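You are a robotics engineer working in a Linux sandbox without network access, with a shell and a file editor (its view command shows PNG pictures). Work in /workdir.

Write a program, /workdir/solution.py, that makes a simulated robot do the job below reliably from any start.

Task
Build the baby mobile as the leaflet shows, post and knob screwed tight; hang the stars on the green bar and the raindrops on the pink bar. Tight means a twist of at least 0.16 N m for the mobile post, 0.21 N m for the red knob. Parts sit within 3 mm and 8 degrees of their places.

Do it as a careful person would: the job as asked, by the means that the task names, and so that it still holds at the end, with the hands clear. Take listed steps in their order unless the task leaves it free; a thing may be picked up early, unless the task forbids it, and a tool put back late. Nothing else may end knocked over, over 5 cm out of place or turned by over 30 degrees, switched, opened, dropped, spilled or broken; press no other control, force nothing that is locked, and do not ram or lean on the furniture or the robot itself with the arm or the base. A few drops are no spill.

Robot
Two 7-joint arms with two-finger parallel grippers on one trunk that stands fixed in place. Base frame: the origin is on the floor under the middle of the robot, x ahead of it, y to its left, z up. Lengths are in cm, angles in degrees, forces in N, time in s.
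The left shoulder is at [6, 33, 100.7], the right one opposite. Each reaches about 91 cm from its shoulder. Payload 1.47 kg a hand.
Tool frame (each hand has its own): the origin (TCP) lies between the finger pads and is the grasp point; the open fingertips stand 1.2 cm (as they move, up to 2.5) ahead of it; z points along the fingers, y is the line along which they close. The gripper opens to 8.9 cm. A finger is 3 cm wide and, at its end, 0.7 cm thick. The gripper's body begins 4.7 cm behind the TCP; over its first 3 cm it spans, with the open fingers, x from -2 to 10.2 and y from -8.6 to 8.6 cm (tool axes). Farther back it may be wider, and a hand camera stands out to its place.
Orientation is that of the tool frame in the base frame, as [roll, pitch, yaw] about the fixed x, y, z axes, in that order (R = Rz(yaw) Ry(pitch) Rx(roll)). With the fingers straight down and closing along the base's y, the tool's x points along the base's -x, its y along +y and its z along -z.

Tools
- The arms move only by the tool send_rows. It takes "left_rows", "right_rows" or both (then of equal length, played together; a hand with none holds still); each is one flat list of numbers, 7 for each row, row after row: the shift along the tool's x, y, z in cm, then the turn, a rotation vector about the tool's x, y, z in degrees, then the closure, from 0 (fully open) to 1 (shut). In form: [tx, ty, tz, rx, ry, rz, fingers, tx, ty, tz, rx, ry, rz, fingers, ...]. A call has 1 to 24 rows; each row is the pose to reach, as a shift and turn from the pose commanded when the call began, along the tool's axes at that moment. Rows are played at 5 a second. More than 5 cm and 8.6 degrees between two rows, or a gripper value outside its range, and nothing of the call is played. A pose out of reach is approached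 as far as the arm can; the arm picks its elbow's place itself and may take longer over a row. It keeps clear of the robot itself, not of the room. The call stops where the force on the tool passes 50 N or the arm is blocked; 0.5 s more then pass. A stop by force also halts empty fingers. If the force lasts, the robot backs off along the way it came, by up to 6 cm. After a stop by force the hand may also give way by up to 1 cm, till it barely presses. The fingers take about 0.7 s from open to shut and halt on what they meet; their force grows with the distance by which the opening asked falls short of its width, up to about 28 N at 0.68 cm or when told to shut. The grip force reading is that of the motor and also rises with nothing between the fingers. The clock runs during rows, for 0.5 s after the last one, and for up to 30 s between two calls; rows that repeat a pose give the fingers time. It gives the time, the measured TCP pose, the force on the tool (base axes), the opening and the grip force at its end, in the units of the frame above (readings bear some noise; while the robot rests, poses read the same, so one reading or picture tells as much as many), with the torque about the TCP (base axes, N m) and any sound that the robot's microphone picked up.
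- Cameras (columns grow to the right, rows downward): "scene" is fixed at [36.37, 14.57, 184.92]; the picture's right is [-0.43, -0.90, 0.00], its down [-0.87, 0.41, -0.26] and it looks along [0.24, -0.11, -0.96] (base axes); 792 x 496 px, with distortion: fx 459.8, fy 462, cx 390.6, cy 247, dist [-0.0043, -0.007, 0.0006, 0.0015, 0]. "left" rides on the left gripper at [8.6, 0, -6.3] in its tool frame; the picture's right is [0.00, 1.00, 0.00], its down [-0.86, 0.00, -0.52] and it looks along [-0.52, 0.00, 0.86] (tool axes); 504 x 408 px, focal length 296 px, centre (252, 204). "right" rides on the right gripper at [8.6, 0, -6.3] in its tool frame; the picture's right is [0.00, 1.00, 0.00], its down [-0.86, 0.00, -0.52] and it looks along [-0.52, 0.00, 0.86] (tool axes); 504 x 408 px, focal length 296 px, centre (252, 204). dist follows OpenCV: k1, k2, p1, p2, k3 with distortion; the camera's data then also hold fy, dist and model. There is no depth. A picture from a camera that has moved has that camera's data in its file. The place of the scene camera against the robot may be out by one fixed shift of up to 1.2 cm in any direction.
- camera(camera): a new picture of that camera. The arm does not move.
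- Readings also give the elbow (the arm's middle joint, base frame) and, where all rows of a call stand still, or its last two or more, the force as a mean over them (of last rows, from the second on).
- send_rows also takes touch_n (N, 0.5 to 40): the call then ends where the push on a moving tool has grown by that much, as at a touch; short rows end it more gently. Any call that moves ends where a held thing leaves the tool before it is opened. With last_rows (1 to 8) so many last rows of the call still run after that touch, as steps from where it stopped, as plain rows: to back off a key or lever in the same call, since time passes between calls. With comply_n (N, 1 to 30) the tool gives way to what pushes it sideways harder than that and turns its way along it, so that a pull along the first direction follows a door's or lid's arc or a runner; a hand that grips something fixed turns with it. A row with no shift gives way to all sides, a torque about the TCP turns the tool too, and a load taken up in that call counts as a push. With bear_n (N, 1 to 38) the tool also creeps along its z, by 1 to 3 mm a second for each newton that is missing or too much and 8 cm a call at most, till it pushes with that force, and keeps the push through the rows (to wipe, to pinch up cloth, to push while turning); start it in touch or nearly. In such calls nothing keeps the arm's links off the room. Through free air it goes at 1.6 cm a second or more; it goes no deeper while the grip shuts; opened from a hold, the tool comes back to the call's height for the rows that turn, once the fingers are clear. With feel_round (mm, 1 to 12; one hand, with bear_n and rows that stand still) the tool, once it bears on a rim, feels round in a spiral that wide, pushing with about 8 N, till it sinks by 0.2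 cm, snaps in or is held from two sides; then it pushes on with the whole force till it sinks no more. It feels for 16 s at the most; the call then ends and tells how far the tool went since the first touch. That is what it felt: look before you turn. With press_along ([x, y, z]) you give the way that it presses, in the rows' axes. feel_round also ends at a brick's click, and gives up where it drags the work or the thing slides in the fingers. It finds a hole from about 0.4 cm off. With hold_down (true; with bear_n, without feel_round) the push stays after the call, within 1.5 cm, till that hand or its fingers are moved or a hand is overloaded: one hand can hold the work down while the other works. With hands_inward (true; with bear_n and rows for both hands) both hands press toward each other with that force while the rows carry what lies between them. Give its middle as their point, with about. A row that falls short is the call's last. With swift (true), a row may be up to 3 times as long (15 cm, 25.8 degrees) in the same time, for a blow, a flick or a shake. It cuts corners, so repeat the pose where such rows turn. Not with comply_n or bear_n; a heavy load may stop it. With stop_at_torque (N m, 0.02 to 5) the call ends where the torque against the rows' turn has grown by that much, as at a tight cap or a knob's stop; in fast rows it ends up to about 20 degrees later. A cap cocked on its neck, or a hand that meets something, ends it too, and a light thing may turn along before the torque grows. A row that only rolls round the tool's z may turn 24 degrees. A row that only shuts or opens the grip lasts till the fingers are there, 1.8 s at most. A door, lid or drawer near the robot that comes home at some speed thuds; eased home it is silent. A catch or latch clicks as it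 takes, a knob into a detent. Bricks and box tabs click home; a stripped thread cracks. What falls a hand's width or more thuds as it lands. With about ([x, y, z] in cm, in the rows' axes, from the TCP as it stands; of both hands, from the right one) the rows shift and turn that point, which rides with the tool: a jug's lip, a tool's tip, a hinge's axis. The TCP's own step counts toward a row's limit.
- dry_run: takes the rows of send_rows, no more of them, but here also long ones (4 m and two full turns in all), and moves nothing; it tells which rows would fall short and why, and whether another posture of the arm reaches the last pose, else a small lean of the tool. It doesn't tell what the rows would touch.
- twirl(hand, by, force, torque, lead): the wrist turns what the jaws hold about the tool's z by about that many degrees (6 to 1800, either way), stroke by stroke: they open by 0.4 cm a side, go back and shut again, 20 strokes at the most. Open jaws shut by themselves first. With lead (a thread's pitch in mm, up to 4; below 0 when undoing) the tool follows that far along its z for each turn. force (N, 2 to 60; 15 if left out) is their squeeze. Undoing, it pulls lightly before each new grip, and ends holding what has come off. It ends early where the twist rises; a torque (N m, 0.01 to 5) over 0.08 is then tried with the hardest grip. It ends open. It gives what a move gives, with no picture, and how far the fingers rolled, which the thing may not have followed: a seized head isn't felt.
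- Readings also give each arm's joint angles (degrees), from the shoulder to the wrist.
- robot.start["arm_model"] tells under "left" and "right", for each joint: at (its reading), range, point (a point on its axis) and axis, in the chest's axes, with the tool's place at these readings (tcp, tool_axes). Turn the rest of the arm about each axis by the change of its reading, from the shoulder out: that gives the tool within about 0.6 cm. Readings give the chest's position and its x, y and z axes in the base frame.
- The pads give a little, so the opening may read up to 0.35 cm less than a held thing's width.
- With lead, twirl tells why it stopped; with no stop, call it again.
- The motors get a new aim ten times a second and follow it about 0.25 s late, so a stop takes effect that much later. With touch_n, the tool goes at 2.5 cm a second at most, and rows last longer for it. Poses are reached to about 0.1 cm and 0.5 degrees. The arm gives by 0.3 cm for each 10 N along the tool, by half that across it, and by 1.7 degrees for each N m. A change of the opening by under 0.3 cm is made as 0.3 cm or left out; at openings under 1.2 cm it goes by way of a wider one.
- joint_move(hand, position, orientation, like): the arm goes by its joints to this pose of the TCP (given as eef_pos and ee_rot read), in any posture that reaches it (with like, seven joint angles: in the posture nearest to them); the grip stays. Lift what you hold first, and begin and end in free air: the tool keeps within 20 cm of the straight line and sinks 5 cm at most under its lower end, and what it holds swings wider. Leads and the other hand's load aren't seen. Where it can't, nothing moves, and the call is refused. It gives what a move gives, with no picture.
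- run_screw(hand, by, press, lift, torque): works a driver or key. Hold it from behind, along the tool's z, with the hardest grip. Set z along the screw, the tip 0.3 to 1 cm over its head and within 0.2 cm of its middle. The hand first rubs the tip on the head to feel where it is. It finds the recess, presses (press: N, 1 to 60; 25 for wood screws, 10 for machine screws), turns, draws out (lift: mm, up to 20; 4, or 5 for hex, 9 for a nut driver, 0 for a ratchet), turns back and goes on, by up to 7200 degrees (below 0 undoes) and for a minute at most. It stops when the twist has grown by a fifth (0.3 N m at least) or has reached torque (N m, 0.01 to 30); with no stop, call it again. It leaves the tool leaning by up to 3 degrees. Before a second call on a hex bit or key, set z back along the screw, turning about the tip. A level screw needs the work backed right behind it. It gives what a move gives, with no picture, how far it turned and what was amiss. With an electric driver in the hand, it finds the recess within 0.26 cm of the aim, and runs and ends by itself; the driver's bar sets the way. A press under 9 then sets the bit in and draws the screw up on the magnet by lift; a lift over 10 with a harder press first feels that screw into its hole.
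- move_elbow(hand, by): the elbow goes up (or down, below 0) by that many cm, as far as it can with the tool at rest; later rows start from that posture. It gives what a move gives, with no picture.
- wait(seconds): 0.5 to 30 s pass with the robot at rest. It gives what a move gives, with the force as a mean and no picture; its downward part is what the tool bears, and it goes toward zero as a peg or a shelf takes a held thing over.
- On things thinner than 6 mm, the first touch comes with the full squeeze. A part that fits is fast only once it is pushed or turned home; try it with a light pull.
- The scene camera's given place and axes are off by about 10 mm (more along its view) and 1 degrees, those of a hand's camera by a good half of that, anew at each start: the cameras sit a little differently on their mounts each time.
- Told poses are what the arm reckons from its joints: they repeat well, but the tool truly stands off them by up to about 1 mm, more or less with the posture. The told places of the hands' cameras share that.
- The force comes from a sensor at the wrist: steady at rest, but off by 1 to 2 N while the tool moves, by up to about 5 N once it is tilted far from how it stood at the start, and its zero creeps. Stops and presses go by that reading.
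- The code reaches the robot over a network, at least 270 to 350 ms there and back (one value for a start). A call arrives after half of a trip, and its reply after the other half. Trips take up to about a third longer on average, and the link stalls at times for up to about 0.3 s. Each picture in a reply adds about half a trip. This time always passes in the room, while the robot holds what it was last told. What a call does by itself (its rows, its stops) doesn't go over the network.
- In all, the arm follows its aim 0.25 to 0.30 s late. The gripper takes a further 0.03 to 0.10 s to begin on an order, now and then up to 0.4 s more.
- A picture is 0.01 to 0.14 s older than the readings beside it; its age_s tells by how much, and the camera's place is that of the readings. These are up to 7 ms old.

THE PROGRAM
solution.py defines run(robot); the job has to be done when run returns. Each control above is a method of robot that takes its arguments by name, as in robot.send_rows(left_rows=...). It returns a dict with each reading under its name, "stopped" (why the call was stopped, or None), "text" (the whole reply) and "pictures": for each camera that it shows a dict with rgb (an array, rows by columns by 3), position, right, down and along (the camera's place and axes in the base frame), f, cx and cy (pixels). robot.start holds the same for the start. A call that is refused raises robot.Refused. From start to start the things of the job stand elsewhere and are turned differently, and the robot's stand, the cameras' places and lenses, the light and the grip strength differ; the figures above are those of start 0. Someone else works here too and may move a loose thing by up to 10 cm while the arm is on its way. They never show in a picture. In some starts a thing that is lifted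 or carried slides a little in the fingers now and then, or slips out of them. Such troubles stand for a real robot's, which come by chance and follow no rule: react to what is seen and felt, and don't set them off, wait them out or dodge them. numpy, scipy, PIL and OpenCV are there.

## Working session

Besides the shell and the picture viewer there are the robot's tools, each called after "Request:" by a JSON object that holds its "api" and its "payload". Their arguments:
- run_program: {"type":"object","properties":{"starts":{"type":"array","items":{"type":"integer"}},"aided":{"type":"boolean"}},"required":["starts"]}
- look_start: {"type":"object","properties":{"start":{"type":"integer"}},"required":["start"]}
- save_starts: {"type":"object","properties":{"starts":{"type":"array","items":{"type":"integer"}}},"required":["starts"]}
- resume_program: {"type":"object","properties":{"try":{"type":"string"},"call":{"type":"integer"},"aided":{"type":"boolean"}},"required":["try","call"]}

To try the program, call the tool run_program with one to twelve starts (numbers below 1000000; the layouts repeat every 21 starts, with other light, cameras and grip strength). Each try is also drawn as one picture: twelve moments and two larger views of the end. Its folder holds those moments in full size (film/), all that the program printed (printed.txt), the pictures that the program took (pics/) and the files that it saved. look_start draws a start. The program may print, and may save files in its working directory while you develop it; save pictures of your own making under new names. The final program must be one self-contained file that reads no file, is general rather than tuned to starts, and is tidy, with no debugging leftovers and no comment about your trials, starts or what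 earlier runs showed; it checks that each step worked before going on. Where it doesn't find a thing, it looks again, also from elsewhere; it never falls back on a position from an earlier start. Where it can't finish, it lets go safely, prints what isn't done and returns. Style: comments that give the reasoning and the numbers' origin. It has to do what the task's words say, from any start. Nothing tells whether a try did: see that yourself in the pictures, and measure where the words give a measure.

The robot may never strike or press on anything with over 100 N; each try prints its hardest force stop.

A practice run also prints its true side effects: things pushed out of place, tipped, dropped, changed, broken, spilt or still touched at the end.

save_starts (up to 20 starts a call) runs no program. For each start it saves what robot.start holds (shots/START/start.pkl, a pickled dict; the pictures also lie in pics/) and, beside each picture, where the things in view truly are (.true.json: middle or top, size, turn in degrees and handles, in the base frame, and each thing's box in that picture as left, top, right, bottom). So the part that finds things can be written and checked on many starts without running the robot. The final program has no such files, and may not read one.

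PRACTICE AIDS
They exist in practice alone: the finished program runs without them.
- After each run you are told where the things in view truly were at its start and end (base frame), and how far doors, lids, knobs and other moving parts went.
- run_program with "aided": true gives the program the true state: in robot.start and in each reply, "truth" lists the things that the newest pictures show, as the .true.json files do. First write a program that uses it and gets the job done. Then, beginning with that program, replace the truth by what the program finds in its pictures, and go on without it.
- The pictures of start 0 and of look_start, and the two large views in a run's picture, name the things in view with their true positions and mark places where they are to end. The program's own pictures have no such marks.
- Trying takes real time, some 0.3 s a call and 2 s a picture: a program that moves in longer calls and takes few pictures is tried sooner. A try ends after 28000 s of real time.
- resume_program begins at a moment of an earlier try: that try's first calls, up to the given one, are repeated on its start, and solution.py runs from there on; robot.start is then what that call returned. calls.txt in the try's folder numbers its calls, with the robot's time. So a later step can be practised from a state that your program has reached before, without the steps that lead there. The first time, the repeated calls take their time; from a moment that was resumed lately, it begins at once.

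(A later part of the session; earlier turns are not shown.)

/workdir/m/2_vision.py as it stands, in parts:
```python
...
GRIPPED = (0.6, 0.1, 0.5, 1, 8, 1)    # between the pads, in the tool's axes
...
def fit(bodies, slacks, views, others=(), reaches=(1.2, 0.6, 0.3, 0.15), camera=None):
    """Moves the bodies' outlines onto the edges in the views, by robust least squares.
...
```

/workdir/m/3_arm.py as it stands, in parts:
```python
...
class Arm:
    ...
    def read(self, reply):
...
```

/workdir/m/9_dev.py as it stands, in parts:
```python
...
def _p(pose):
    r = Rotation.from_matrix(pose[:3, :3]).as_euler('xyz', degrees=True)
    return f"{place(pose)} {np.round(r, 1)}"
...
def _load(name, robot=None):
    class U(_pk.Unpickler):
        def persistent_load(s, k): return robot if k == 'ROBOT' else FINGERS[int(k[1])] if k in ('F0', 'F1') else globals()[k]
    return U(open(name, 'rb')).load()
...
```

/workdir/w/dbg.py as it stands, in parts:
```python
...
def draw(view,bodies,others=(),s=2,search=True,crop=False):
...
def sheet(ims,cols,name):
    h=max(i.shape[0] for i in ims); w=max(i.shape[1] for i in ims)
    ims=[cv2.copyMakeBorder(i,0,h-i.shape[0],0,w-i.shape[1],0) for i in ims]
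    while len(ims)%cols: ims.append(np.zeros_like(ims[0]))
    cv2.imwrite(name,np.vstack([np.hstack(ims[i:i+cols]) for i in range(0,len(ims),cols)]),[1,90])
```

Request:
{"api": "run_program", "payload": {"starts": [1,3,9], "aided": true}}

```text
start 1: the program ran to its end; ended at 484 s after 272 calls; force stops 0; side effects: none; picture: runs/016_start1/film.png
truly, at the start (base frame, cm): mobile foot middle [59.3, 4.0, 75.9], turned 12.0 degrees; mobile drum middle [71.2, 40.8, 75.5], turned -175.0 degrees; green cross bar middle [52.3, 29.5, 74.8], turned 79.0 degrees; pink cross bar middle [59.9, 33.7, 74.8], turned 90.0 degrees; wooden star middle [56.5, -15.1, 74.8], turned -95.0 degrees; wooden star middle [70.6, -22.1, 74.8], turned -86.0 degrees; wooden raindrop middle [59.2, -27.3, 74.8], turned -70.0 degrees; wooden raindrop middle [69.0, -12.5, 74.8], turned -91.0 degrees; mobile post middle [78.3, 28.0, 75.6], turned 163.0 degrees; red knob middle [72.2, 17.9, 75.4], turned -134.0 degrees
truly, at the end (base frame, cm): mobile foot middle [59.9, 4.8, 75.9], turned 0.0 degrees; mobile drum middle [60.0, 4.8, 94.9], turned 158.0 degrees; green cross bar middle [52.3, 29.5, 74.8], turned 79.0 degrees; pink cross bar middle [59.9, 33.7, 74.8], turned 90.0 degrees; wooden star middle [56.5, -15.1, 74.8], turned -95.0 degrees; wooden star middle [70.6, -22.1, 74.8], turned -86.0 degrees; wooden raindrop middle [59.2, -27.3, 74.8], turned -70.0 degrees; wooden raindrop middle [69.0, -12.5, 74.8], turned -91.0 degrees; mobile post middle [59.9, 4.8, 87.8], turned -12.0 degrees; red knob middle [72.2, 17.9, 75.4], turned -134.0 degrees; leaflet middle [95.3, -10.3, 87.3], turned -76.0 degrees
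 screwing the post tight.
[208 379s] === STEP 3 stack drum
[208 379s] take left drum 
[212 389s]   believe drum True sup 0.89 n 131 [71.16 40.81 75.43] [0.3 0.  1.3]  err [-0.04  0.01 -0.07] tyaw -175.0 ttilt 0
[215 393s]   believe drum True sup 0.92 n 306 [71.16 40.82 75.49] [ 0.2  0.3 -0.3]  err [-0.04  0.02 -0.01] tyaw -175.0 ttilt 0
[221 403s]   grip left True 5.57/5.6 [71.21 40.83 76.76] [-179.6    0.5    0. ] F [0.3 0.7 0.2]
[224 406s]   believe drum True sup 0.71 n 141 [-0.23 -0.04  1.36] [179.9  -0.6   0. ] held err [-0.21  0.07 -0.09] tyaw -175.0 ttilt 0
[224 406s]   fetched left goal tool [60.09  4.59 96.2 ] [-179.9   -0.6  -30. ] in hand [-0.23 -0.04  1.36] [179.9  -0.6   0. ]
[224 406s] bring left 
[230 416s]   believe drum True sup 0.68 n 135 [-0.23 -0.05  1.35] [179.7  -0.4   0. ] held err [-0.17  0.08 -0.07] tyaw 155.0 ttilt 2
[230 416s]   mobile [59.9   4.76 73.94] [0.  0.  2.5] err [-0.   -0.04 -0.11] tyaw 0.0 ttilt 0
[230 416s] lower left drum 
[235 424s]   send {'touch_n': 2.5}  the row's line, as far along as the tool got [ 60.05   4.58 101.92] [-179.7   -0.3  -28. ] F [-0.3  0.7  0.2] T [-0.02  0.06  0.  ] h=5.73
[240 433s]   send {'touch_n': 2.5}  the row's line, as far along as the tool got [ 59.99   4.7  100.57] [-179.7   -0.2  -27.4] F [-0.3  0.3  0.4] T [0.01 0.04 0.  ] h=4.38
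[245 441s]   send {'touch_n': 2.5}  the row's line, as far along as the tool got [59.95  4.68 99.98] [-179.3   -0.4  -27.5] F [-0.1  0.7 -0.5] T [-0.01  0.07  0.  ] h=3.79
[250 450s]   send {'touch_n': 2.5}  the row's line, as far along as the tool got [59.96  4.68 98.97] [-179.8   -0.3  -27.9] F [-0.4  1.3 -0.8] T [-0.02  0.07  0.  ] h=2.78
[254 455s]   send {'touch_n': 2.5}  the row's line, as far along as the tool got [59.95  4.7  98.99] [-179.6   -0.7  -27.4] F [ 0.   0.7 -0.1] T [0.   0.13 0.  ] h=2.80
[259 464s]   send {'touch_n': 2.5}  the row's line, as far along as the tool got [59.96  4.71 97.86] [-179.5   -0.5  -27.4] F [ 0.   0.6 -0.3] T [-0.04  0.04  0.  ] h=1.67
[263 470s]   send {'touch_n': 2.5}  the row's line, as far along as the tool got [59.96  4.72 97.86] [-179.7   -0.6  -27.4] F [-0.2  0.7 -0.3] T [-0.04  0.04  0.  ] h=1.67
[268 479s]   send {'touch_n': 2.5}  the row's line, as far along as the tool got [59.95  4.75 96.18] [-179.7   -0.6  -27.3] F [0.1 0.5 1. ] T [-0.06  0.05  0.01] h=-0.01
[272 484s]   misfit drum [ 0.01  0.02 -0.03] [0.5 0.8 0. ] err [-0.1  -0.04 -0.06] tyaw 158.0 ttilt 0
Done: stacking the drum.
[272 484s] END cpu 45

start 3: the program ran to its end; ended at 767 s after 430 calls; force stops 0; side effects: none; picture: runs/016_start3/film.png
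truly, at the start (base frame, cm): mobile foot middle [62.2, -7.1, 75.9], turned -156.0 degrees; mobile drum middle [85.5, 25.6, 75.5], turned 71.0 degrees; green cross bar middle [53.8, 23.6, 74.8], turned 78.0 degrees; pink cross bar middle [73.7, 33.9, 74.8], turned -95.0 degrees; wooden star middle [58.8, -22.9, 74.8], turned -70.0 degrees; wooden star middle [70.3, -30.0, 74.8], turned -90.0 degrees; wooden raindrop middle [70.7, -38.9, 74.8], turned -75.0 degrees; wooden raindrop middle [71.8, -21.7, 74.8], turned -87.0 degrees; mobile post middle [87.1, -0.1, 75.6], turned 26.0 degrees; red knob middle [69.4, 7.5, 75.4], turned 142.0 degrees; leaflet middle [88.7, -41.4, 87.3], turned -91.0 degrees
truly, at the end (base frame, cm): mobile foot middle [58.1, 2.2, 75.9], turned -177.0 degrees; mobile drum middle [58.0, 2.2, 94.9], turned 100.0 degrees; green cross bar middle [53.8, 23.6, 74.8], turned 78.0 degrees; pink cross bar middle [73.7, 33.9, 74.8], turned -95.0 degrees; wooden star middle [58.8, -22.9, 74.8], turned -70.0 degrees; wooden star middle [70.3, -30.0, 74.8], turned -90.0 degrees; wooden raindrop middle [70.7, -38.9, 74.8], turned -75.0 degrees; wooden raindrop middle [71.8, -21.7, 74.8], turned -87.0 degrees; mobile post middle [58.1, 2.2, 87.8], turned 165.0 degrees; red knob middle [69.4, 7.5, 75.4], turned 142.0 degrees
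59 640s]   grip left True 2.48/2.6 [58.16  2.04 94.77] [-179.8    0.2  109.3] F [2.  1.9 0. ]
[360 642s]   send {'bear_n': 18, 'stop_at_torque': 0.24} d; the commanded pose is now the measured one [58.17  1.86 94.47] [179.5   1.  101.1] F [0.7 1.6 0.5] T [-0.09  0.06 -0.23] 
[365 648s]   misfit post [-0.1   0.4  -0.24] [ 2.   0.5 -0.3] err [ 0.03 -0.22 -0.07] tyaw 165.0 ttilt 0
Done: screwing the post tight.
[365 648s] === STEP 3 stack drum
[365 648s] take left drum 
[369 657s]   believe drum True sup 0.96 n 107 [85.38 25.83 75.52] [ 0.1 -0.1  1. ]  err [-0.12  0.23  0.02] tyaw 71.0 ttilt 0
[372 661s]   believe drum True sup 0.97 n 214 [85.41 25.81 75.47] [ 0.1 -0.   1.8]  err [-0.09  0.21 -0.03] tyaw 71.0 ttilt 0
[377 670s]   grip left True 5.51/5.6 [84.66 26.16 76.96] [-179.9  -30.1  -28.2] F [ 0.5 -0.1  0.2]
[380 672s]   believe drum True sup 0.86 n 120 [-0.07 -0.    1.87] [-163.4  -26.1  -33.8] held err [-0.05  0.13 -0.21] tyaw 71.0 ttilt 0
[380 672s]   fetched left goal tool [57.24  1.98 96.47] [179.9 -30.6   0.2] in hand [-0.07 -0.    1.87] [-163.4  -26.1  -33.8]
[380 672s] bring left 
[386 681s]   believe drum True sup 0.81 n 111 [-0.05 -0.01  1.8 ] [-163.3  -26.3  -33.9] held err [-0.07  0.17 -0.13] tyaw 99.0 ttilt 0
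[386 681s]   mobile [57.91  2.25 73.98] [ 0.   0.  -0.2] err [-0.19  0.05 -0.07] tyaw -177.0 ttilt 0
[386 681s] lower left drum 
[393 697s]   send {'touch_n': 2.5}  the row's line, as far along as the tool got [57.    2.28 98.89] [179.6 -30.8  -0.2] F [ 2.6 -0.6 -1. ] T [0.04 0.12 0.03] h=2.44
[398 706s]   send {'touch_n': 2.5}  the row's line, as far along as the tool got [57.07  2.3  97.29] [-179.7  -30.6   -0.5] F [ 1.5  0.  -0.4] T [-0.01  0.15  0.01] h=0.84
[403 715s]   send {'touch_n': 2.5}  the row's line, as far along as the tool got [57.04  2.29 96.32] [-179.8  -30.7   -0.4] F [1.  0.1 1. ] T [0.02 0.08 0.01] h=-0.13
[407 720s]   misfit drum [-0.02 -0.    0.4 ] [-0.1 -2.4 -0. ] err [-0.09  0.05 -0.02] tyaw 100.0 ttilt 0
[407 720s] TROUBLE the drum is not on its seat < stack
Trying again, since the drum is not on its seat.
[407 720s] withdraw left
[408 723s] withdraw right
[408 723s] === STEP 3 stack drum
[408 723s] find drum
[418 743s]   believe drum None
[424 755s]   believe drum True sup 0.75 n 147 [58.08  2.45 95.  ] [ 6.2 -3.  -2.4]  err [0.08 0.25 0.1 ] tyaw 100.0 ttilt 0
[430 767s]   misfit drum [-0.01 -0.02 -0.05] [ 0.8 -0.9  0.1] err [-0.09  0.05 -0.02] tyaw 100.0 ttilt 0
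Done: stacking the drum.
[430 767s] END cpu 57

start 9: the program ran to its end; ended at 507 s after 291 calls; force stops 0; side effects: none; picture: runs/016_start9/film.png
truly, at the start (base frame, cm): mobile foot middle [62.3, 3.4, 75.9], turned 175.0 degrees; mobile drum middle [77.3, 31.8, 75.5], turned -176.0 degrees; green cross bar middle [55.1, 37.7, 74.8], turned 93.0 degrees; pink cross bar middle [60.2, 31.0, 74.8], turned -90.0 degrees; wooden star middle [58.5, -11.5, 74.8], turned -67.0 degrees; wooden star middle [76.2, -23.3, 74.8], turned -127.0 degrees; wooden raindrop middle [60.8, -22.8, 74.8], turned -74.0 degrees; wooden raindrop middle [77.9, -9.1, 74.8], turned -83.0 degrees; mobile post middle [73.6, 21.3, 75.6], turned 0.0 degrees; red knob middle [84.1, -0.2, 75.4], turned 27.0 degrees
truly, at the end (base frame, cm): mobile foot middle [61.1, 5.7, 75.9], turned 157.0 degrees; mobile drum middle [61.1, 5.7, 94.9], turned -175.0 degrees; green cross bar middle [55.1, 37.7, 74.8], turned 93.0 degrees; pink cross bar middle [60.2, 31.0, 74.8], turned -90.0 degrees; wooden star middle [58.5, -11.5, 74.8], turned -67.0 degrees; wooden star middle [76.2, -23.3, 74.8], turned -127.0 degrees; wooden raindrop middle [60.8, -22.8, 74.8], turned -74.0 degrees; wooden raindrop middle [77.9, -9.1, 74.8], turned -83.0 degrees; mobile post middle [61.1, 5.7, 87.8], turned 158.0 degrees; red knob middle [84.1, -0.2, 75.4], turned 27.0 degrees
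steps farther than a row can; nothing moved.
[220 384s] withdraw left
[221 388s] withdraw right
[221 388s] === STEP 2 screw post 0.24
[221 388s] tighten post 0.24
[231 405s]   believe post True sup 0.94 n 202 [61.01  5.88 76.58] [ -0.6  -0.3 167.6]  err [0.04 0.16 0.08] tyaw -115.0 ttilt 0
[236 413s]   grip left True 2.48/2.6 [61.07  5.69 95.06] [-179.8   -0.2  114. ] F [-0.8  0.1  2.6]
[237 417s]   send {'bear_n': 5, 'stop_at_torque': 0.09}  [61.05  5.69 94.93] [-179.8    0.2 -166.5] F [-0.6  0.5  4.1] T [0.05 0.11 0.04] 
[244 428s]   grip left True 2.48/2.6 [61.11  5.56 94.87] [179.8  -0.5 113.1] F [0.2 0.1 0.5]
[245 432s]   send {'bear_n': 5, 'stop_at_torque': 0.09} d; the commanded pose is now the measured one [61.08  5.79 94.77] [179.9   0.  -45.1] F [0.5 0.2 0. ] T [ 0.04  0.04 -0.23] 
[252 440s]   grip left True 2.48/2.6 [61.11  5.77 94.77] [180.    0.  113.8] F [ 1.4 -0.2  0.2]
[253 443s]   send {'bear_n': 18, 'stop_at_torque': 0.24} d; the commanded pose is now the measured one [61.14  5.66 94.52] [179.6   0.3 106.3] F [0.1 0.6 1.2] T [-0.03 -0.05 -0.23] 
[258 448s]   misfit post [-0.09  0.43 -0.1 ] [2.2 0.4 0.4] err [-0.05 -0.02 -0.08] tyaw 158.0 ttilt 0
Done: screwing the post tight.
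[258 448s] === STEP 3 stack drum
[258 448s] take left drum 
[262 458s]   believe drum True sup 0.95 n 112 [77.3  31.91 75.51] [ 0.2 -0.4 -1.2]  err [0.   0.11 0.01] tyaw -176.0 ttilt 0
[265 461s]   believe drum True sup 0.97 n 268 [77.28 31.9  75.54] [ 0.2 -0.2 -1.8]  err [-0.02  0.1   0.04] tyaw -176.0 ttilt 0
[271 471s]   grip left True 5.52/5.6 [76.86 31.95 77.03] [-179.6  -15.2  -17.1] F [-0.3  0.   0.1]
[274 474s]   believe drum True sup 0.77 n 155 [-0.12 -0.    1.66] [-176.   -15.5  -15.7] held err [-0.06  0.13 -0.09] tyaw -177.0 ttilt 0
[274 474s]   fetched left goal tool [60.72  5.76 96.45] [-179.7  -16.   -14.5] in hand [-0.12 -0.    1.66] [-176.   -15.5  -15.7]
[274 474s] bring left 
[280 483s]   believe drum True sup 0.77 n 151 [-0.07 -0.01  1.62] [-175.9  -15.4  -15.7] held err [ 0.01  0.1  -0.04] tyaw -174.0 ttilt 1
[280 483s]   mobile [61.04  5.77 73.95] [0.  0.  0.7] err [-0.06  0.07 -0.1 ] tyaw 157.0 ttilt 0
[280 483s] lower left drum 
[287 503s]   send {'touch_n': 2.5}  the row's line, as far along as the tool got [60.69  5.85 96.41] [-179.6  -15.5  -14.7] F [0.2 0.3 0.9] T [-0.04  0.06 -0.01] h=-0.02
[291 507s]   misfit drum [-0.01 -0.01  0.04] [0.2 0.4 0.3] err [-0.06  0.07 -0.05] tyaw -175.0 ttilt 0
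Done: stacking the drum.
[291 507s] END cpu 47
```

```bash
cd /workdir; cut -c1-190 runs/016_start1/printed.txt | head -62; echo ......; grep -n -i "trouble\|refused\|no route\|slow\|SOUND" runs/016_start{3,9}/printed.txt | cut -c1-300
```

```text
[0 0s] === STEP 0 survey 
[49 85s]   believe foot True sup 0.96 n 437 [59.28  3.93 73.99] [ 1.1 -0.1  0.3]  err [-0.03 -0.11 -0.06] tyaw 12.0 ttilt 0
[49 85s]   believe green bar True sup 0.98 n 856 [52.26 29.54 74.79] [ 0.1 -0.  79.3]  err [-0.04  0.04 -0.02] tyaw 79.0 ttilt 0
[49 85s]   believe pink bar True sup 0.96 n 845 [59.9  33.67 74.83] [  0.3   0.  -89.5]  err [ 0.   -0.03  0.03] tyaw 90.0 ttilt 0
[49 85s]   believe post True sup 0.91 n 475 [89.45 24.72 76.24] [-163.3   86.4   -0. ]  err [ 0.25 -0.   -0.04] tyaw 163.0 ttilt 94
[49 85s]   believe star True sup 0.89 n 592 [ 58.8  -15.26  74.81] [ 0.  -0.3 -5.3]  err [-0.04  0.06 -0.  ] tyaw -95.0 ttilt 90
[49 85s]   believe star True sup 0.87 n 391 [ 73.01 -21.96  74.71] [0.1 0.3 3. ]  err [ 0.06  0.02 -0.08] tyaw -86.0 ttilt 90
[49 85s]   believe raindrop True sup 0.94 n 441 [ 61.95 -26.27  74.71] [ 0.2 -0.4 19.8]  err [-0.05  0.02 -0.11] tyaw -70.0 ttilt 90
[49 85s]   believe raindrop True sup 0.95 n 475 [ 71.94 -12.49  74.7 ] [-0.   0.2 -0.9]  err [-0.04  0.06 -0.09] tyaw -91.0 ttilt 90
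[49 85s]   believe knob True sup 0.96 n 136 [72.24 17.93 75.33] [ 0.  -0.  -0.1]  err [ 0.04  0.03 -0.07] tyaw -134.0 ttilt 0
[49 85s]   believe drum True sup 0.92 n 330 [71.2  40.9  75.41] [ 0.3 -0.3  1. ]  err [ 0.    0.1  -0.09] tyaw -175.0 ttilt 0
Done: finding the parts.
[49 85s] === STEP 1 place_foot 
Done: placing the foot.
[49 85s] === STEP 2 screw post 0.24
[49 85s] start_thread post
[49 85s] move_aside post 
[49 85s] take left post 
[56 122s]   believe post True sup 0.97 n 220 [89.31 24.7  76.29] [-163.6   86.4   -0.4]  err [ 0.12 -0.02 -0.  ] tyaw 163.0 ttilt 94
[59 126s]   believe post True sup 0.98 n 415 [89.29 24.7  76.36] [-164.3   86.3   -1. ]  err [ 0.1  -0.02  0.05] tyaw 163.0 ttilt 94
[65 136s]   grip left True 2.47/2.6 [79.6  27.58 77.37] [-179.   -18.6  -16.6] F [-0.5  0.1  0.5]
[66 138s] set_down left 
[69 143s]   believe post True sup 0.75 n 81 [9.35 0.02 4.02] [ 179.7  -80.2 -179.8] held err [-0.07  0.78 -0.14] tyaw -89.0 ttilt 0
[71 149s]   send {'touch_n': 3.0}  the row's line, as far along as the tool got [67.56 30.15 83.96] [179.6  80.3 -90.5] F [0.  0.5 0. ] T [ 0.02  0.04 -0.04] h=-2.34
[75 153s]   believe post True sup 0.93 n 198 [67.52 32.75 73.97] [-0.1  0.  67.3]  err [ 0.01 -0.04 -0.03] tyaw -89.0 ttilt 0
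[75 153s] take left post 
[79 161s]   believe post True sup 0.89 n 119 [67.61 32.71 73.97] [-0.2  0.  68. ]  err [ 0.07 -0.07 -0.03] tyaw -89.0 ttilt 0
[82 164s]   believe post True sup 0.93 n 298 [67.59 32.72 74.  ] [-0.3  0.1 71.1]  err [ 0.04 -0.05  0.  ] tyaw -89.0 ttilt 0
[88 174s]   grip left True 2.47/2.6 [67.51 32.76 92.36] [179.9  -0.2  -4.1] F [0.1 0.3 0.1]
[91 176s]   believe post True sup 0.97 n 157 [-0.04 -0.03 18.5 ] [179.3   0.3 -75. ] held err [-0.18  0.05 -0.1 ] tyaw -89.0 ttilt 0
[91 176s]   fetched left goal tool [59.51  3.79 94.9 ] [179.9   0.7 -29.7] in hand [-0.04 -0.03 18.5 ] [179.3   0.3 -75. ]
[91 176s] bring left 
[97 185s]   believe post True sup 0.91 n 82 [-0.08 -0.04 18.56] [179.1   0.3 -75. ] held err [-0.12 -0.25 -0.24] tyaw -14.0 ttilt 1
[97 185s]   mobile [59.31  4.05 73.94] [ 0.  0. -0.] err [ 0.01  0.05 -0.11] tyaw 12.0 ttilt 0
[101 194s]   send {'touch_n': 3.0}  the row's line, as far along as the tool got [59.31  4.19 95.25] [179.7   0.7  71.2] F [-0.1 -2.3 -0.6] T [-0.11  0.03 -0.03] h=0.36
[102 198s]   send {'bear_n': 5}  [59.82  4.55 95.21] [180.    1.  -88.5] F [2.9 3.7 3.3] T [ 0.07 -0.09  0.02] h=0.32
[104 202s] tighten post 0.24
[114 214s]   believe post True sup 0.89 n 204 [59.9   4.75 76.88] [  0.   -0.  -13.4]  err [-0.01  0.04  0.08] tyaw -173.0 ttilt 0
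[118 221s]   grip left True 2.47/2.6 [59.92  4.73 95.33] [-179.9    0.   112.3] F [ 0.7  0.3 -0.2]
[119 226s]   send {'bear_n': 5, 'stop_at_torque': 0.09}  [59.89  4.76 95.22] [-179.6    0.2 -168. ] F [ 0.6 -0.7  3.4] T [0.12 0.   0.03] 
[122 229s] REFUSED send_rows row 1 steps farther than a row can; nothing moved
Trying again, since row 1 steps farther than a row can; nothing moved.
[122 229s] withdraw left
[123 232s] withdraw right
[123 232s] === STEP 2 screw post 0.24
[123 232s] tighten post 0.24
[132 246s]   believe post True sup 0.92 n 205 [59.91  4.74 76.81] [  0.    0.  -13.3]  err [0.01 0.04 0.11] tyaw -92.0 ttilt 0
[137 254s]   grip left True 2.47/2.6 [59.93  4.7  95.21] [179.9   0.2 112.4] F [-0.4  0.1  0.1]
[138 260s]   send {'bear_n': 5, 'stop_at_torque': 0.09}  [59.92  4.74 95.09] [-179.9    0.4 -167.8] F [-0.4 -0.4  4.2] T [0.   0.07 0.02] 
[141 262s] REFUSED send_rows row 1 steps farther than a row can; nothing moved
Trying again, since row 1 steps farther than a row can; nothing moved.
[141 262s] withdraw left
[142 265s] withdraw right
[142 265s] === STEP 2 screw post 0.24
[142 265s] tighten post 0.24
[151 280s]   believe post True sup 0.91 n 202 [59.9   4.72 76.72] [  0.    0.  -13.2]  err [0.01 0.02 0.12] tyaw -12.0 ttilt 0
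[156 288s]   grip left True 2.47/2.6 [59.95  4.72 95.19] [-179.7   -0.2  112.5] F [-2.3  0.2  0. ]
[157 294s]   send {'bear_n': 5, 'stop_at_torque': 0.09}  [59.9   4.73 95.07] [-179.6    0.2 -167.8] F [-2.6  1.5  4.6] T [-0.01  0.11  0.03] 
[160 296s] REFUSED send_rows row 1 steps farther than a row can; nothing moved
Trying again, since row 1 steps farther than a row can; nothing moved.
[160 296s] withdraw left
[161 299s] withdraw right
......
runs/016_start3/printed.txt:48:[138 261s] TROUBLE the post slipped out of the fingers < send < play < travel < go < bring < start_thread < screw
runs/016_start3/printed.txt:68:[183 340s] TROUBLE the thread did not take the post < start_thread < screw
runs/016_start3/printed.txt:81:[197 369s] TROUBLE the thread did not take the post < start_thread < screw
runs/016_start3/printed.txt:113:[282 516s] REFUSED send_rows row 1 steps farther than a row can; nothing moved
runs/016_start3/printed.txt:124:[309 563s] REFUSED send_rows row 1 steps farther than a row can; nothing moved
runs/016_start3/printed.txt:135:[336 606s] REFUSED send_rows row 1 steps farther than a row can; nothing moved
runs/016_start3/printed.txt:163:[407 720s] TROUBLE the drum is not on its seat < stack
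runs/016_start9/printed.txt:26:[82 154s] TROUBLE the fingers did not get the foot < take < slide_foot < place_foot
runs/016_start9/printed.txt:66:[182 322s] REFUSED send_rows row 1 steps farther than a row can; nothing moved
runs/016_start9/printed.txt:75:[201 352s] REFUSED send_rows row 1 steps farther than a row can; nothing moved
runs/016_start9/printed.txt:84:[220 384s] REFUSED send_rows row 1 steps farther than a row can; nothing moved
```

```bash
cd /workdir; cut -c1-200 runs/016_start3/printed.txt | sed -n 13,110p; echo ......; cut -c1-200 runs/016_start9/printed.txt | sed -n 13,62p
```

```text
[50 86s] === STEP 1 place_foot 
[50 86s] slide_foot 
[50 86s] take right foot 
[54 112s]   believe foot True sup 0.97 n 206 [62.23 -7.12 73.94] [-0.1  0.  -0.7]  err [ 0.03 -0.02 -0.11] tyaw -156.0 ttilt 0
[57 116s]   believe foot True sup 0.98 n 394 [62.21 -7.12 73.92] [-0.1  0.3 -1.1]  err [ 0.02 -0.02 -0.13] tyaw -156.0 ttilt 0
[63 125s]   grip right True 0.76/0.8 [62.2  -7.16 79.18] [180.   -0.2  29. ] F [ 0.2 -0.4 -0.2]
[69 137s]   believe foot True sup 0.96 n 189 [56.97  1.03 73.96] [-0.1  0.1 -1.3]  err [-0.03  0.03 -0.09] tyaw -157.0 ttilt 0
Done: placing the foot.
[69 137s] === STEP 2 screw post 0.24
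[69 137s] start_thread post
[69 137s] move_aside post 
[69 137s] take right post 
[73 146s]   believe post True sup 0.96 n 153 [76.89 -5.11 76.41] [ 179.9   86.3 -154. ]  err [ 0.   -0.    0.06] tyaw 26.0 ttilt 94
[76 150s]   believe post True sup 0.98 n 309 [76.89 -5.1  76.41] [ 179.9   86.3 -154. ]  err [ 0.   -0.    0.07] tyaw 26.0 ttilt 94
[82 160s]   grip right True 2.48/2.6 [80.44 -3.27 77.3 ] [179.9 -26.3  26. ] F [ 1.3 -0.1  0.2]
[83 162s] set_down right 
[87 167s]   believe post True sup 0.92 n 68 [-4.12  0.03 -0.7 ] [  0.  -60.2 180. ] held err [ 0.05  0.08 -0.16] tyaw 127.0 ttilt 93
[89 173s]   send {'touch_n': 3.0}  the row's line, as far along as the tool got [62.49 20.09 77.3 ] [179.8 -26.1  90.1] F [ 0.3  0.3 -0.2] T [-0.01  0.04  0.04] h=-0.28
[93 177s]   believe post True sup 0.97 n 141 [63.16 15.91 76.22] [-179.4   86.7  -88.5]  err [-0.01 -0.11 -0.04] tyaw 13.0 ttilt 93
[93 177s] move_aside post 
[93 177s] take left post 
[99 196s]   believe post True sup 0.96 n 190 [63.15 16.03 76.28] [-179.3   86.4  -88.3]  err [-0.06  0.   -0.02] tyaw 13.0 ttilt 93
[102 199s]   believe post True sup 0.98 n 392 [63.14 16.04 76.34] [-179.5   86.   -88.5]  err [-0.06  0.01 -0.05] tyaw 13.0 ttilt 93
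[108 208s]   grip left True 2.48/2.6 [62.93 25.61 77.09] [180.    4.1  91.4] F [-0.1  0.3 -0.1]
[109 210s] set_down left 
[114 221s]   believe post True sup 0.85 n 92 [-9.76 -0.03  1.6 ] [170.7 -89.8   9.5] held err [-0.02 -0.1  -0.31] tyaw 105.0 ttilt 1
[116 227s]   send {'touch_n': 3.0}  the row's line, as far along as the tool got [65.01 31.6  83.44] [154.3 -89.5 -64. ] F [-1.  -0.4  0.3] T [0.02 0.   0.12] h=-2.73
[120 231s]   believe post True sup 0.91 n 177 [65.01 30.22 73.88] [ -0.1   0.4 -97. ]  err [ 0.02  0.14 -0.12] tyaw 105.0 ttilt 0
[120 231s] take left post 
[125 242s]   believe post True sup 0.90 n 109 [64.84 30.09 73.87] [ -0.  -0. -97.]  err [-0.16  0.1  -0.13] tyaw 105.0 ttilt 0
[128 246s]   believe post True sup 0.92 n 273 [64.87 30.1  73.86] [   0.1    0.  -100. ]  err [-0.15  0.11 -0.14] tyaw 105.0 ttilt 0
[134 256s]   grip left True 2.48/2.6 [64.82 30.15 92.27] [179.8   0.1   4.7] F [-0.2  0.2 -0.2]
[137 259s]   believe post True sup 0.97 n 165 [ 0.07 -0.01 18.56] [-179.2   -0.3  105. ] held err [-0.35  0.1  -0.34] tyaw 105.0 ttilt 0
[137 259s]   fetched left goal tool [57.14  0.93 94.96] [180.    0.8 -31.3] in hand [ 0.07 -0.01 18.56] [-179.2   -0.3  105. ]
[137 259s] bring left 
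[138 261s] TROUBLE the post slipped out of the fingers < send < play < travel < go < bring < start_thread < screw
Trying again, since the post slipped out of the fingers.
[138 261s] withdraw left
[140 265s] withdraw right
[140 265s] === STEP 2 screw post 0.24
[140 265s] find post
[149 279s]   believe post False sup 0.55 n 66 [ 70.93 -78.03  76.32] [-180.    86.5  176.5]  err [  18.18 -105.14   -9.77] tyaw 116.0 ttilt 0
[156 294s]   believe post True sup 0.90 n 181 [63.89 26.53 74.02] [ 0.1  0.2 -3.3]  err [-0.17  0.1   0.02] tyaw 116.0 ttilt 0
[156 294s] start_thread post
[156 294s] take left post 
[160 303s]   believe post True sup 0.87 n 111 [63.91 26.49 74.02] [-0.   0.3 -7.8]  err [-0.14  0.08  0.02] tyaw 116.0 ttilt 0
[163 307s]   believe post True sup 0.94 n 279 [63.91 26.48 73.98] [ -0.1   0.2 -19.6]  err [-0.15  0.08 -0.02] tyaw 116.0 ttilt 0
[169 316s]   grip left True 2.48/2.6 [63.99 26.48 92.38] [179.7  -0.2  -4.6] F [-0.4  0.3 -0.4]
[172 319s]   believe post True sup 0.97 n 165 [-0.19 -0.09 18.67] [-179.6    0.4   14.9] held err [-0.34  0.1  -0.29] tyaw 116.0 ttilt 0
[172 319s]   fetched left goal tool [57.28  0.86 95.06] [179.7   0.5 -31.3] in hand [-0.19 -0.09 18.67] [-179.6    0.4   14.9]
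[172 319s] bring left 
[178 328s]   believe post True sup 0.88 n 98 [ 0.19 -0.03 19.16] [-179.3    2.1   14.9] held err [-0.1  -0.24 -0.4 ] tyaw -173.0 ttilt 0
[178 328s]   mobile [56.98  1.05 73.92] [ 0.   0.  -0.9] err [-0.02  0.05 -0.13] tyaw -157.0 ttilt 0
[182 336s]   send {'touch_n': 3.0}  the row's line, as far along as the tool got [57.17  1.56 96.54] [-179.9    2.2   68.9] F [-0.4  0.1 -0.3] T [-0.06 -0.1   0.01] h=1.07
[183 340s]   send {'bear_n': 5}  [57.1   0.49 96.51] [-179.5    1.9  -91.2] F [0.5 0.1 4.6] T [-0.02 -0.22  0.01] h=1.03
[183 340s] TROUBLE the thread did not take the post < start_thread < screw
Trying again, since the thread did not take the post.
[183 340s] withdraw left
[184 344s] withdraw right
[184 344s] === STEP 2 screw post 0.24
[184 344s] start_thread post
[186 345s]   believe post True sup 0.92 n 109 [ 0.02 -0.4  19.17] [-178.2    1.2   14.9] held err [ 0.01  0.5  -0.36] tyaw 27.0 ttilt 2
[186 345s]   fetched left goal tool [57.47  0.86 95.49] [178.6   1.6 -31. ] in hand [ 0.02 -0.4  19.17] [-178.2    1.2   14.9]
[186 345s] bring left 
[192 356s]   believe post True sup 0.90 n 102 [ 0.76 -0.21 19.38] [-178.1    4.    15. ] held err [-0.08 -0.08 -0.45] tyaw -173.0 ttilt 1
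[192 356s]   mobile [56.97  1.04 73.9 ] [ 0.   0.  -0.4] err [-0.03  0.04 -0.15] tyaw -157.0 ttilt 0
[196 364s]   send {'touch_n': 3.0}  the row's line, as far along as the tool got [57.2   1.74 96.76] [179.1   4.6  69.2] F [-0.2  0.5 -0.3] T [-0.13 -0.07  0.01] h=1.08
[197 369s]   send {'bear_n': 5}  [57.13  0.28 96.75] [179.5   4.8 -90.7] F [0.7 0.4 4.6] T [-0.12 -0.17  0.01] h=1.07
[197 369s] TROUBLE the thread did not take the post < start_thread < screw
Trying again, since the thread did not take the post.
[197 369s] withdraw left
[198 372s] withdraw right
[198 372s] === STEP 2 screw post 0.24
[198 372s] start_thread post
[200 374s]   believe post True sup 0.94 n 126 [ 0.39 -0.68 19.34] [-177.     2.1   14.9] held err [ 0.    0.56 -0.37] tyaw 27.0 ttilt 3
[200 374s] move_aside post 
[200 374s] set_down left 
[203 382s]   believe post True sup 0.94 n 174 [ 0.45 -0.71 19.38] [-176.8    2.4   14.9] held err [-0.5   0.18 -0.4 ] tyaw 102.0 ttilt 1
[205 388s]   send {'touch_n': 3.0}  the row's line, as far along as the tool got [63.15 27.46 93.01] [177.5   3.1 -15.4] F [-0.4  0.5 -0.5] T [-0.08 -0.1   0.01] h=-2.69
[209 392s]   believe post True sup 0.93 n 174 [62.57 27.49 73.97] [  0.   -0.1 -22.1]  err [-0.15  0.09 -0.03] tyaw 102.0 ttilt 0
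[209 392s] take left post 
[213 397s]   believe post True sup 0.88 n 106 [62.51 27.5  73.96] [ -0.1   0.1 -26.1]  err [-0.16  0.1  -0.04] tyaw 102.0 ttilt 0
[216 400s]   believe post True sup 0.91 n 268 [62.54 27.49 73.96] [ -0.    0.  -29.8]  err [-0.15  0.1  -0.04] tyaw 102.0 ttilt 0
[222 409s]   grip left True 2.48/2.6 [62.55 27.49 92.38] [179.6   0.2 -15. ] F [-0.2  0.9 -0.3]
[225 413s]   believe post True sup 0.97 n 170 [ 0.05 -0.1  18.71] [-179.3    1.1   15. ] held err [-0.36  0.12 -0.31] tyaw 102.0 ttilt 0
[225 413s]   fetched left goal tool [57.29  0.88 95.01] [179.6   1.2 -30.5] in hand [ 0.05 -0.1  18.71] [-179.3    1.1   15. ]
[225 413s] bring left 
[231 422s]   believe post True sup 0.94 n 99 [ 0.07 -0.12 18.79] [-179.1    1.6   14.9] held err [-0.14 -0.34 -0.43] tyaw -174.0 ttilt 1
[231 422s]   mobile [56.98  1.05 73.93] [0.  0.  0.1] err [-0.02  0.05 -0.12] tyaw -157.0 ttilt 0
[236 435s]   send {'bear_n': 5}  [57.29  0.89 95.21] [-179.8    2.4  -90.8] F [1.2 4.4 4.8] T [ 0.12 -0.06  0.02] h=0.10
[238 438s] tighten post 0.24
[249 452s]   believe post True sup 0.88 n 192 [57.7   1.73 76.83] [   0.3    0.6 -105.7]  err [0.12 0.14 0.03] tyaw 26.0 ttilt 0
[254 459s]   grip left True 2.48/2.6 [57.55  1.54 95.27] [-179.8    0.2  108.7] F [ 0.5  0.6 -0.3]
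[255 464s]   send {'bear_n': 5, 'stop_at_torque': 0.09}  [57.7   1.64 95.15] [ 180.     0.5 -171.3] F [1.  2.1 4.1] T [-0.1  -0.09  0.03] 
[262 475s]   grip left True 2.48/2.6 [57.66  1.58 95.18] [-179.6    0.1  108.4] F [ 2.   1.  -0.5]
[263 480s]   send {'bear_n': 5, 'stop_at_torque': 0.09}  [57.7   1.59 95.  ] [-179.9    0.7 -171.1] F [2.7 0.8 3.7] T [-0.03 -0.15  0.04] 
[270 492s]   grip left True 2.48/2.6 [57.66  1.65 95.08] [179.7  -0.2 108.2] F [ 0.6 -0.2 -0.4]
[271 498s]   send {'bear_n': 5, 'stop_at_torque': 0.09}  [57.64  1.57 94.95] [ 179.8    0.  -171.3] F [0.3 1.7 4.8] T [-0.09 -0.11  0.04] 
......
[50 85s] === STEP 1 place_foot 
[50 85s] slide_foot 
[50 85s] take left foot 
[57 119s]   believe foot True sup 0.96 n 205 [62.36  3.45 73.92] [ 0.1  0.1 -0. ]  err [ 0.07  0.04 -0.13] tyaw 175.0 ttilt 0
[60 123s]   believe foot True sup 0.98 n 412 [62.35  3.46 73.94] [ 0.1  0.2 -1.2]  err [ 0.05  0.06 -0.11] tyaw 175.0 ttilt 0
[64 130s]   grip left True 0.78/0.8 [62.35  3.45 79.15] [180.    0.  -31.2] F [ 0.  -0.6  0.3]
[66 132s]   send {'touch_n': 8}  the row's line, as far along as the tool got [62.1   3.64 79.1 ] [-180.     0.2  -31.1] F [-4.2  2.1  1.7] T [0.08 0.11 0.01] 
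[70 137s]   believe foot True sup 0.97 n 206 [62.12  3.65 73.96] [ 0.1  0.2 -0.7]  err [ 0.03  0.05 -0.09] tyaw 175.0 ttilt 0
[70 137s] slide_foot 
[70 137s] take left foot 
[73 141s]   believe foot True sup 0.97 n 207 [62.16  3.63 73.93] [ 0.1  0.1 -0.1]  err [ 0.07  0.03 -0.12] tyaw 175.0 ttilt 0
[76 144s]   believe foot True sup 0.98 n 412 [62.14  3.63 73.96] [0.  0.3 0.7]  err [ 0.05  0.03 -0.09] tyaw 175.0 ttilt 0
[82 154s]   grip left False 0.00/0.8 [62.17  3.68 79.13] [-179.8    0.   -29. ] F [0.1 0.2 0.1]
[82 154s] TROUBLE the fingers did not get the foot < take < slide_foot < place_foot
Trying again, since the fingers did not get the foot.
[82 154s] withdraw left
[84 158s] withdraw right
[84 158s] === STEP 1 place_foot 
[84 158s] find foot
[92 175s]   believe foot True sup 0.97 n 373 [69.    4.25 73.98] [ 0.3 -0.3  0.1]  err [ 0.09  0.05 -0.07] tyaw 173.0 ttilt 0
[92 175s] slide_foot 
[92 175s] take left foot 
[96 182s]   believe foot True sup 0.96 n 204 [68.99  4.24 73.92] [ 0.1  0.1 -0. ]  err [ 0.09  0.04 -0.13] tyaw 173.0 ttilt 0
[99 186s]   believe foot True sup 0.98 n 406 [68.97  4.26 73.95] [0.2 0.1 0.7]  err [ 0.08  0.06 -0.1 ] tyaw 173.0 ttilt 0
[105 194s]   grip left True 0.78/0.8 [68.97  4.3  79.09] [179.6   0.2 -29.7] F [ 0.  -0.1  0. ]
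[111 206s]   believe foot True sup 0.97 n 201 [60.27  4.86 73.94] [0.  0.3 0.3]  err [-0.02  0.06 -0.11] tyaw 170.0 ttilt 0
Done: placing the foot.
[111 206s] === STEP 2 screw post 0.24
[111 206s] start_thread post
[111 206s] move_aside post 
[111 206s] take left post 
[115 215s]   believe post True sup 0.97 n 187 [62.29 21.3  76.37] [-179.6   86.4 -179.1]  err [0.07 0.1  0.05] tyaw 0.0 ttilt 94
[118 218s]   believe post True sup 0.98 n 380 [62.29 21.31 76.39] [-179.7   86.2 -179.2]  err [0.06 0.11 0.02] tyaw 0.0 ttilt 94
[124 227s]   grip left True 2.48/2.6 [71.82 21.34 77.09] [-179.9    3.6    0.3] F [0.5 0.  0.1]
[125 228s] set_down left 
[129 236s]   believe post True sup 0.83 n 85 [-9.71  0.    1.35] [  4.2 -89.5 175.8] held err [ 0.04 -0.03 -0.28] tyaw 90.0 ttilt 0
[131 242s]   send {'touch_n': 3.0}  the row's line, as far along as the tool got [67.44 28.93 83.53] [ 13.7 -89.4  76.5] F [-0.4  0.4  0.7] T [0.11 0.02 0.07] h=-2.56
[135 246s]   believe post True sup 0.91 n 174 [67.43 27.51 73.88] [ -0.1   0.2 -96.8]  err [ 0.04  0.08 -0.12] tyaw 90.0 ttilt 0
[135 246s] take left post 
[139 254s]   believe post True sup 0.88 n 109 [67.42 27.44 73.88] [  -0.1   -0.1 -103.8]  err [ 0.04  0.06 -0.12] tyaw 90.0 ttilt 0
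[142 258s]   believe post True sup 0.91 n 283 [67.43 27.44 73.9 ] [   0.4   -0.1 -106.1]  err [-0.03  0.07 -0.1 ] tyaw 90.0 ttilt 0
[148 267s]   grip left True 2.48/2.6 [67.28 27.5  92.39] [-179.8   -0.3   -1.1] F [0.3 0.  0.3]
[151 270s]   believe post True sup 0.96 n 156 [ 0.04  0.13 18.6 ] [-179.     0.3  105. ] held err [-0.22  0.15 -0.26] tyaw 90.0 ttilt 0
[151 270s]   fetched left goal tool [60.46  4.71 95.  ] [-179.5    0.9  -29.7] in hand [ 0.04  0.13 18.6 ] [-179.     0.3  105. ]
[151 270s] bring left 
[158 280s]   believe post True sup 0.93 n 85 [ 0.13  0.12 18.64] [-178.4    0.1  105. ] held err [ 0.01 -0.21 -0.26] tyaw 164.0 ttilt 1
[158 280s]   mobile [60.36  4.85 73.92] [0.  0.  0.6] err [ 0.06  0.05 -0.13] tyaw 170.0 ttilt 0
[162 288s]   send {'touch_n': 3.0}  the row's line, as far along as the tool got [60.45  5.01 95.32] [-179.8    1.6   72.2] F [-0.9 -2.2 -0.9] T [-0.09  0.07 -0.01] h=0.36
[163 293s]   send {'bear_n': 5}  [60.71  5.18 95.33] [-179.4    2.3  -87.5] F [1.6 3.3 4.3] T [0.14 0.02 0.03] h=0.38
[165 297s] tighten post 0.24
```

```bash
cd /workdir; cat > w/dv.py <<'EOF'
import sys,glob,pickle,os,json,time
sys.path.insert(0,'/workdir')
exec(''.join(open(f).read() for f in sorted(glob.glob('/workdir/m/[0-9]*.py'))))
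exec(open('/workdir/w/dbg.py').read())
def lv(run,n):
    v,B=_load(f'/workdir/runs/{run}/view_{n}.pkl')
    return v,B
def byname(B,n): return [b for b in B if b.name==n][0]
EOF
cat > w/u1.py <<'EOF'
exec(open('/workdir/w/dv.py').read())
ims=[]
for n in (91,94,97):
    v,B=lv('016_start1',n); p=byname(B,'post'); o=[b for b in B if b is not p]
    r,=fit([p],[GRIPPED],[v],o); print(_p(p.pose),_p(r.body.pose),r.good)
    ims.append(draw(v,[r.body],o,s=3)[:,450:1050])
sheet(ims,3,'w/a.jpg')
EOF
ls runs/016_start1 | head -30 | tr '\n' ' '; OMP_NUM_THREADS=1 python w/u1.py
```

```text
calls.txt film film.png pics printed.txt solution.py state_0.pkl state_123.pkl state_142.pkl state_161.pkl state_180.pkl state_208.pkl state_49.pkl view_108.pkl view_114.pkl view_126.pkl view_13.pkl view_132.pkl view_145.pkl view_151.pkl view_164.pkl view_170.pkl view_183.pkl view_189.pkl view_19.pkl view_208.pkl view_212.pkl view_215.pkl view_224.pkl view_227.pkl [ 0.   -0.   18.43] [180.   0. -75.] [-0.04 -0.03 18.5 ] [179.3   0.3 -75. ] 157.0
[-0.04 -0.03 18.5 ] [179.3   0.3 -75. ] [ 0.03 -0.01 18.53] [178.9   0.3 -75. ] 84.36735912333758
[-0.04 -0.03 18.5 ] [179.3   0.3 -75. ] [-0.08 -0.04 18.56] [179.1   0.3 -75. ] 82.06151627963936
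```

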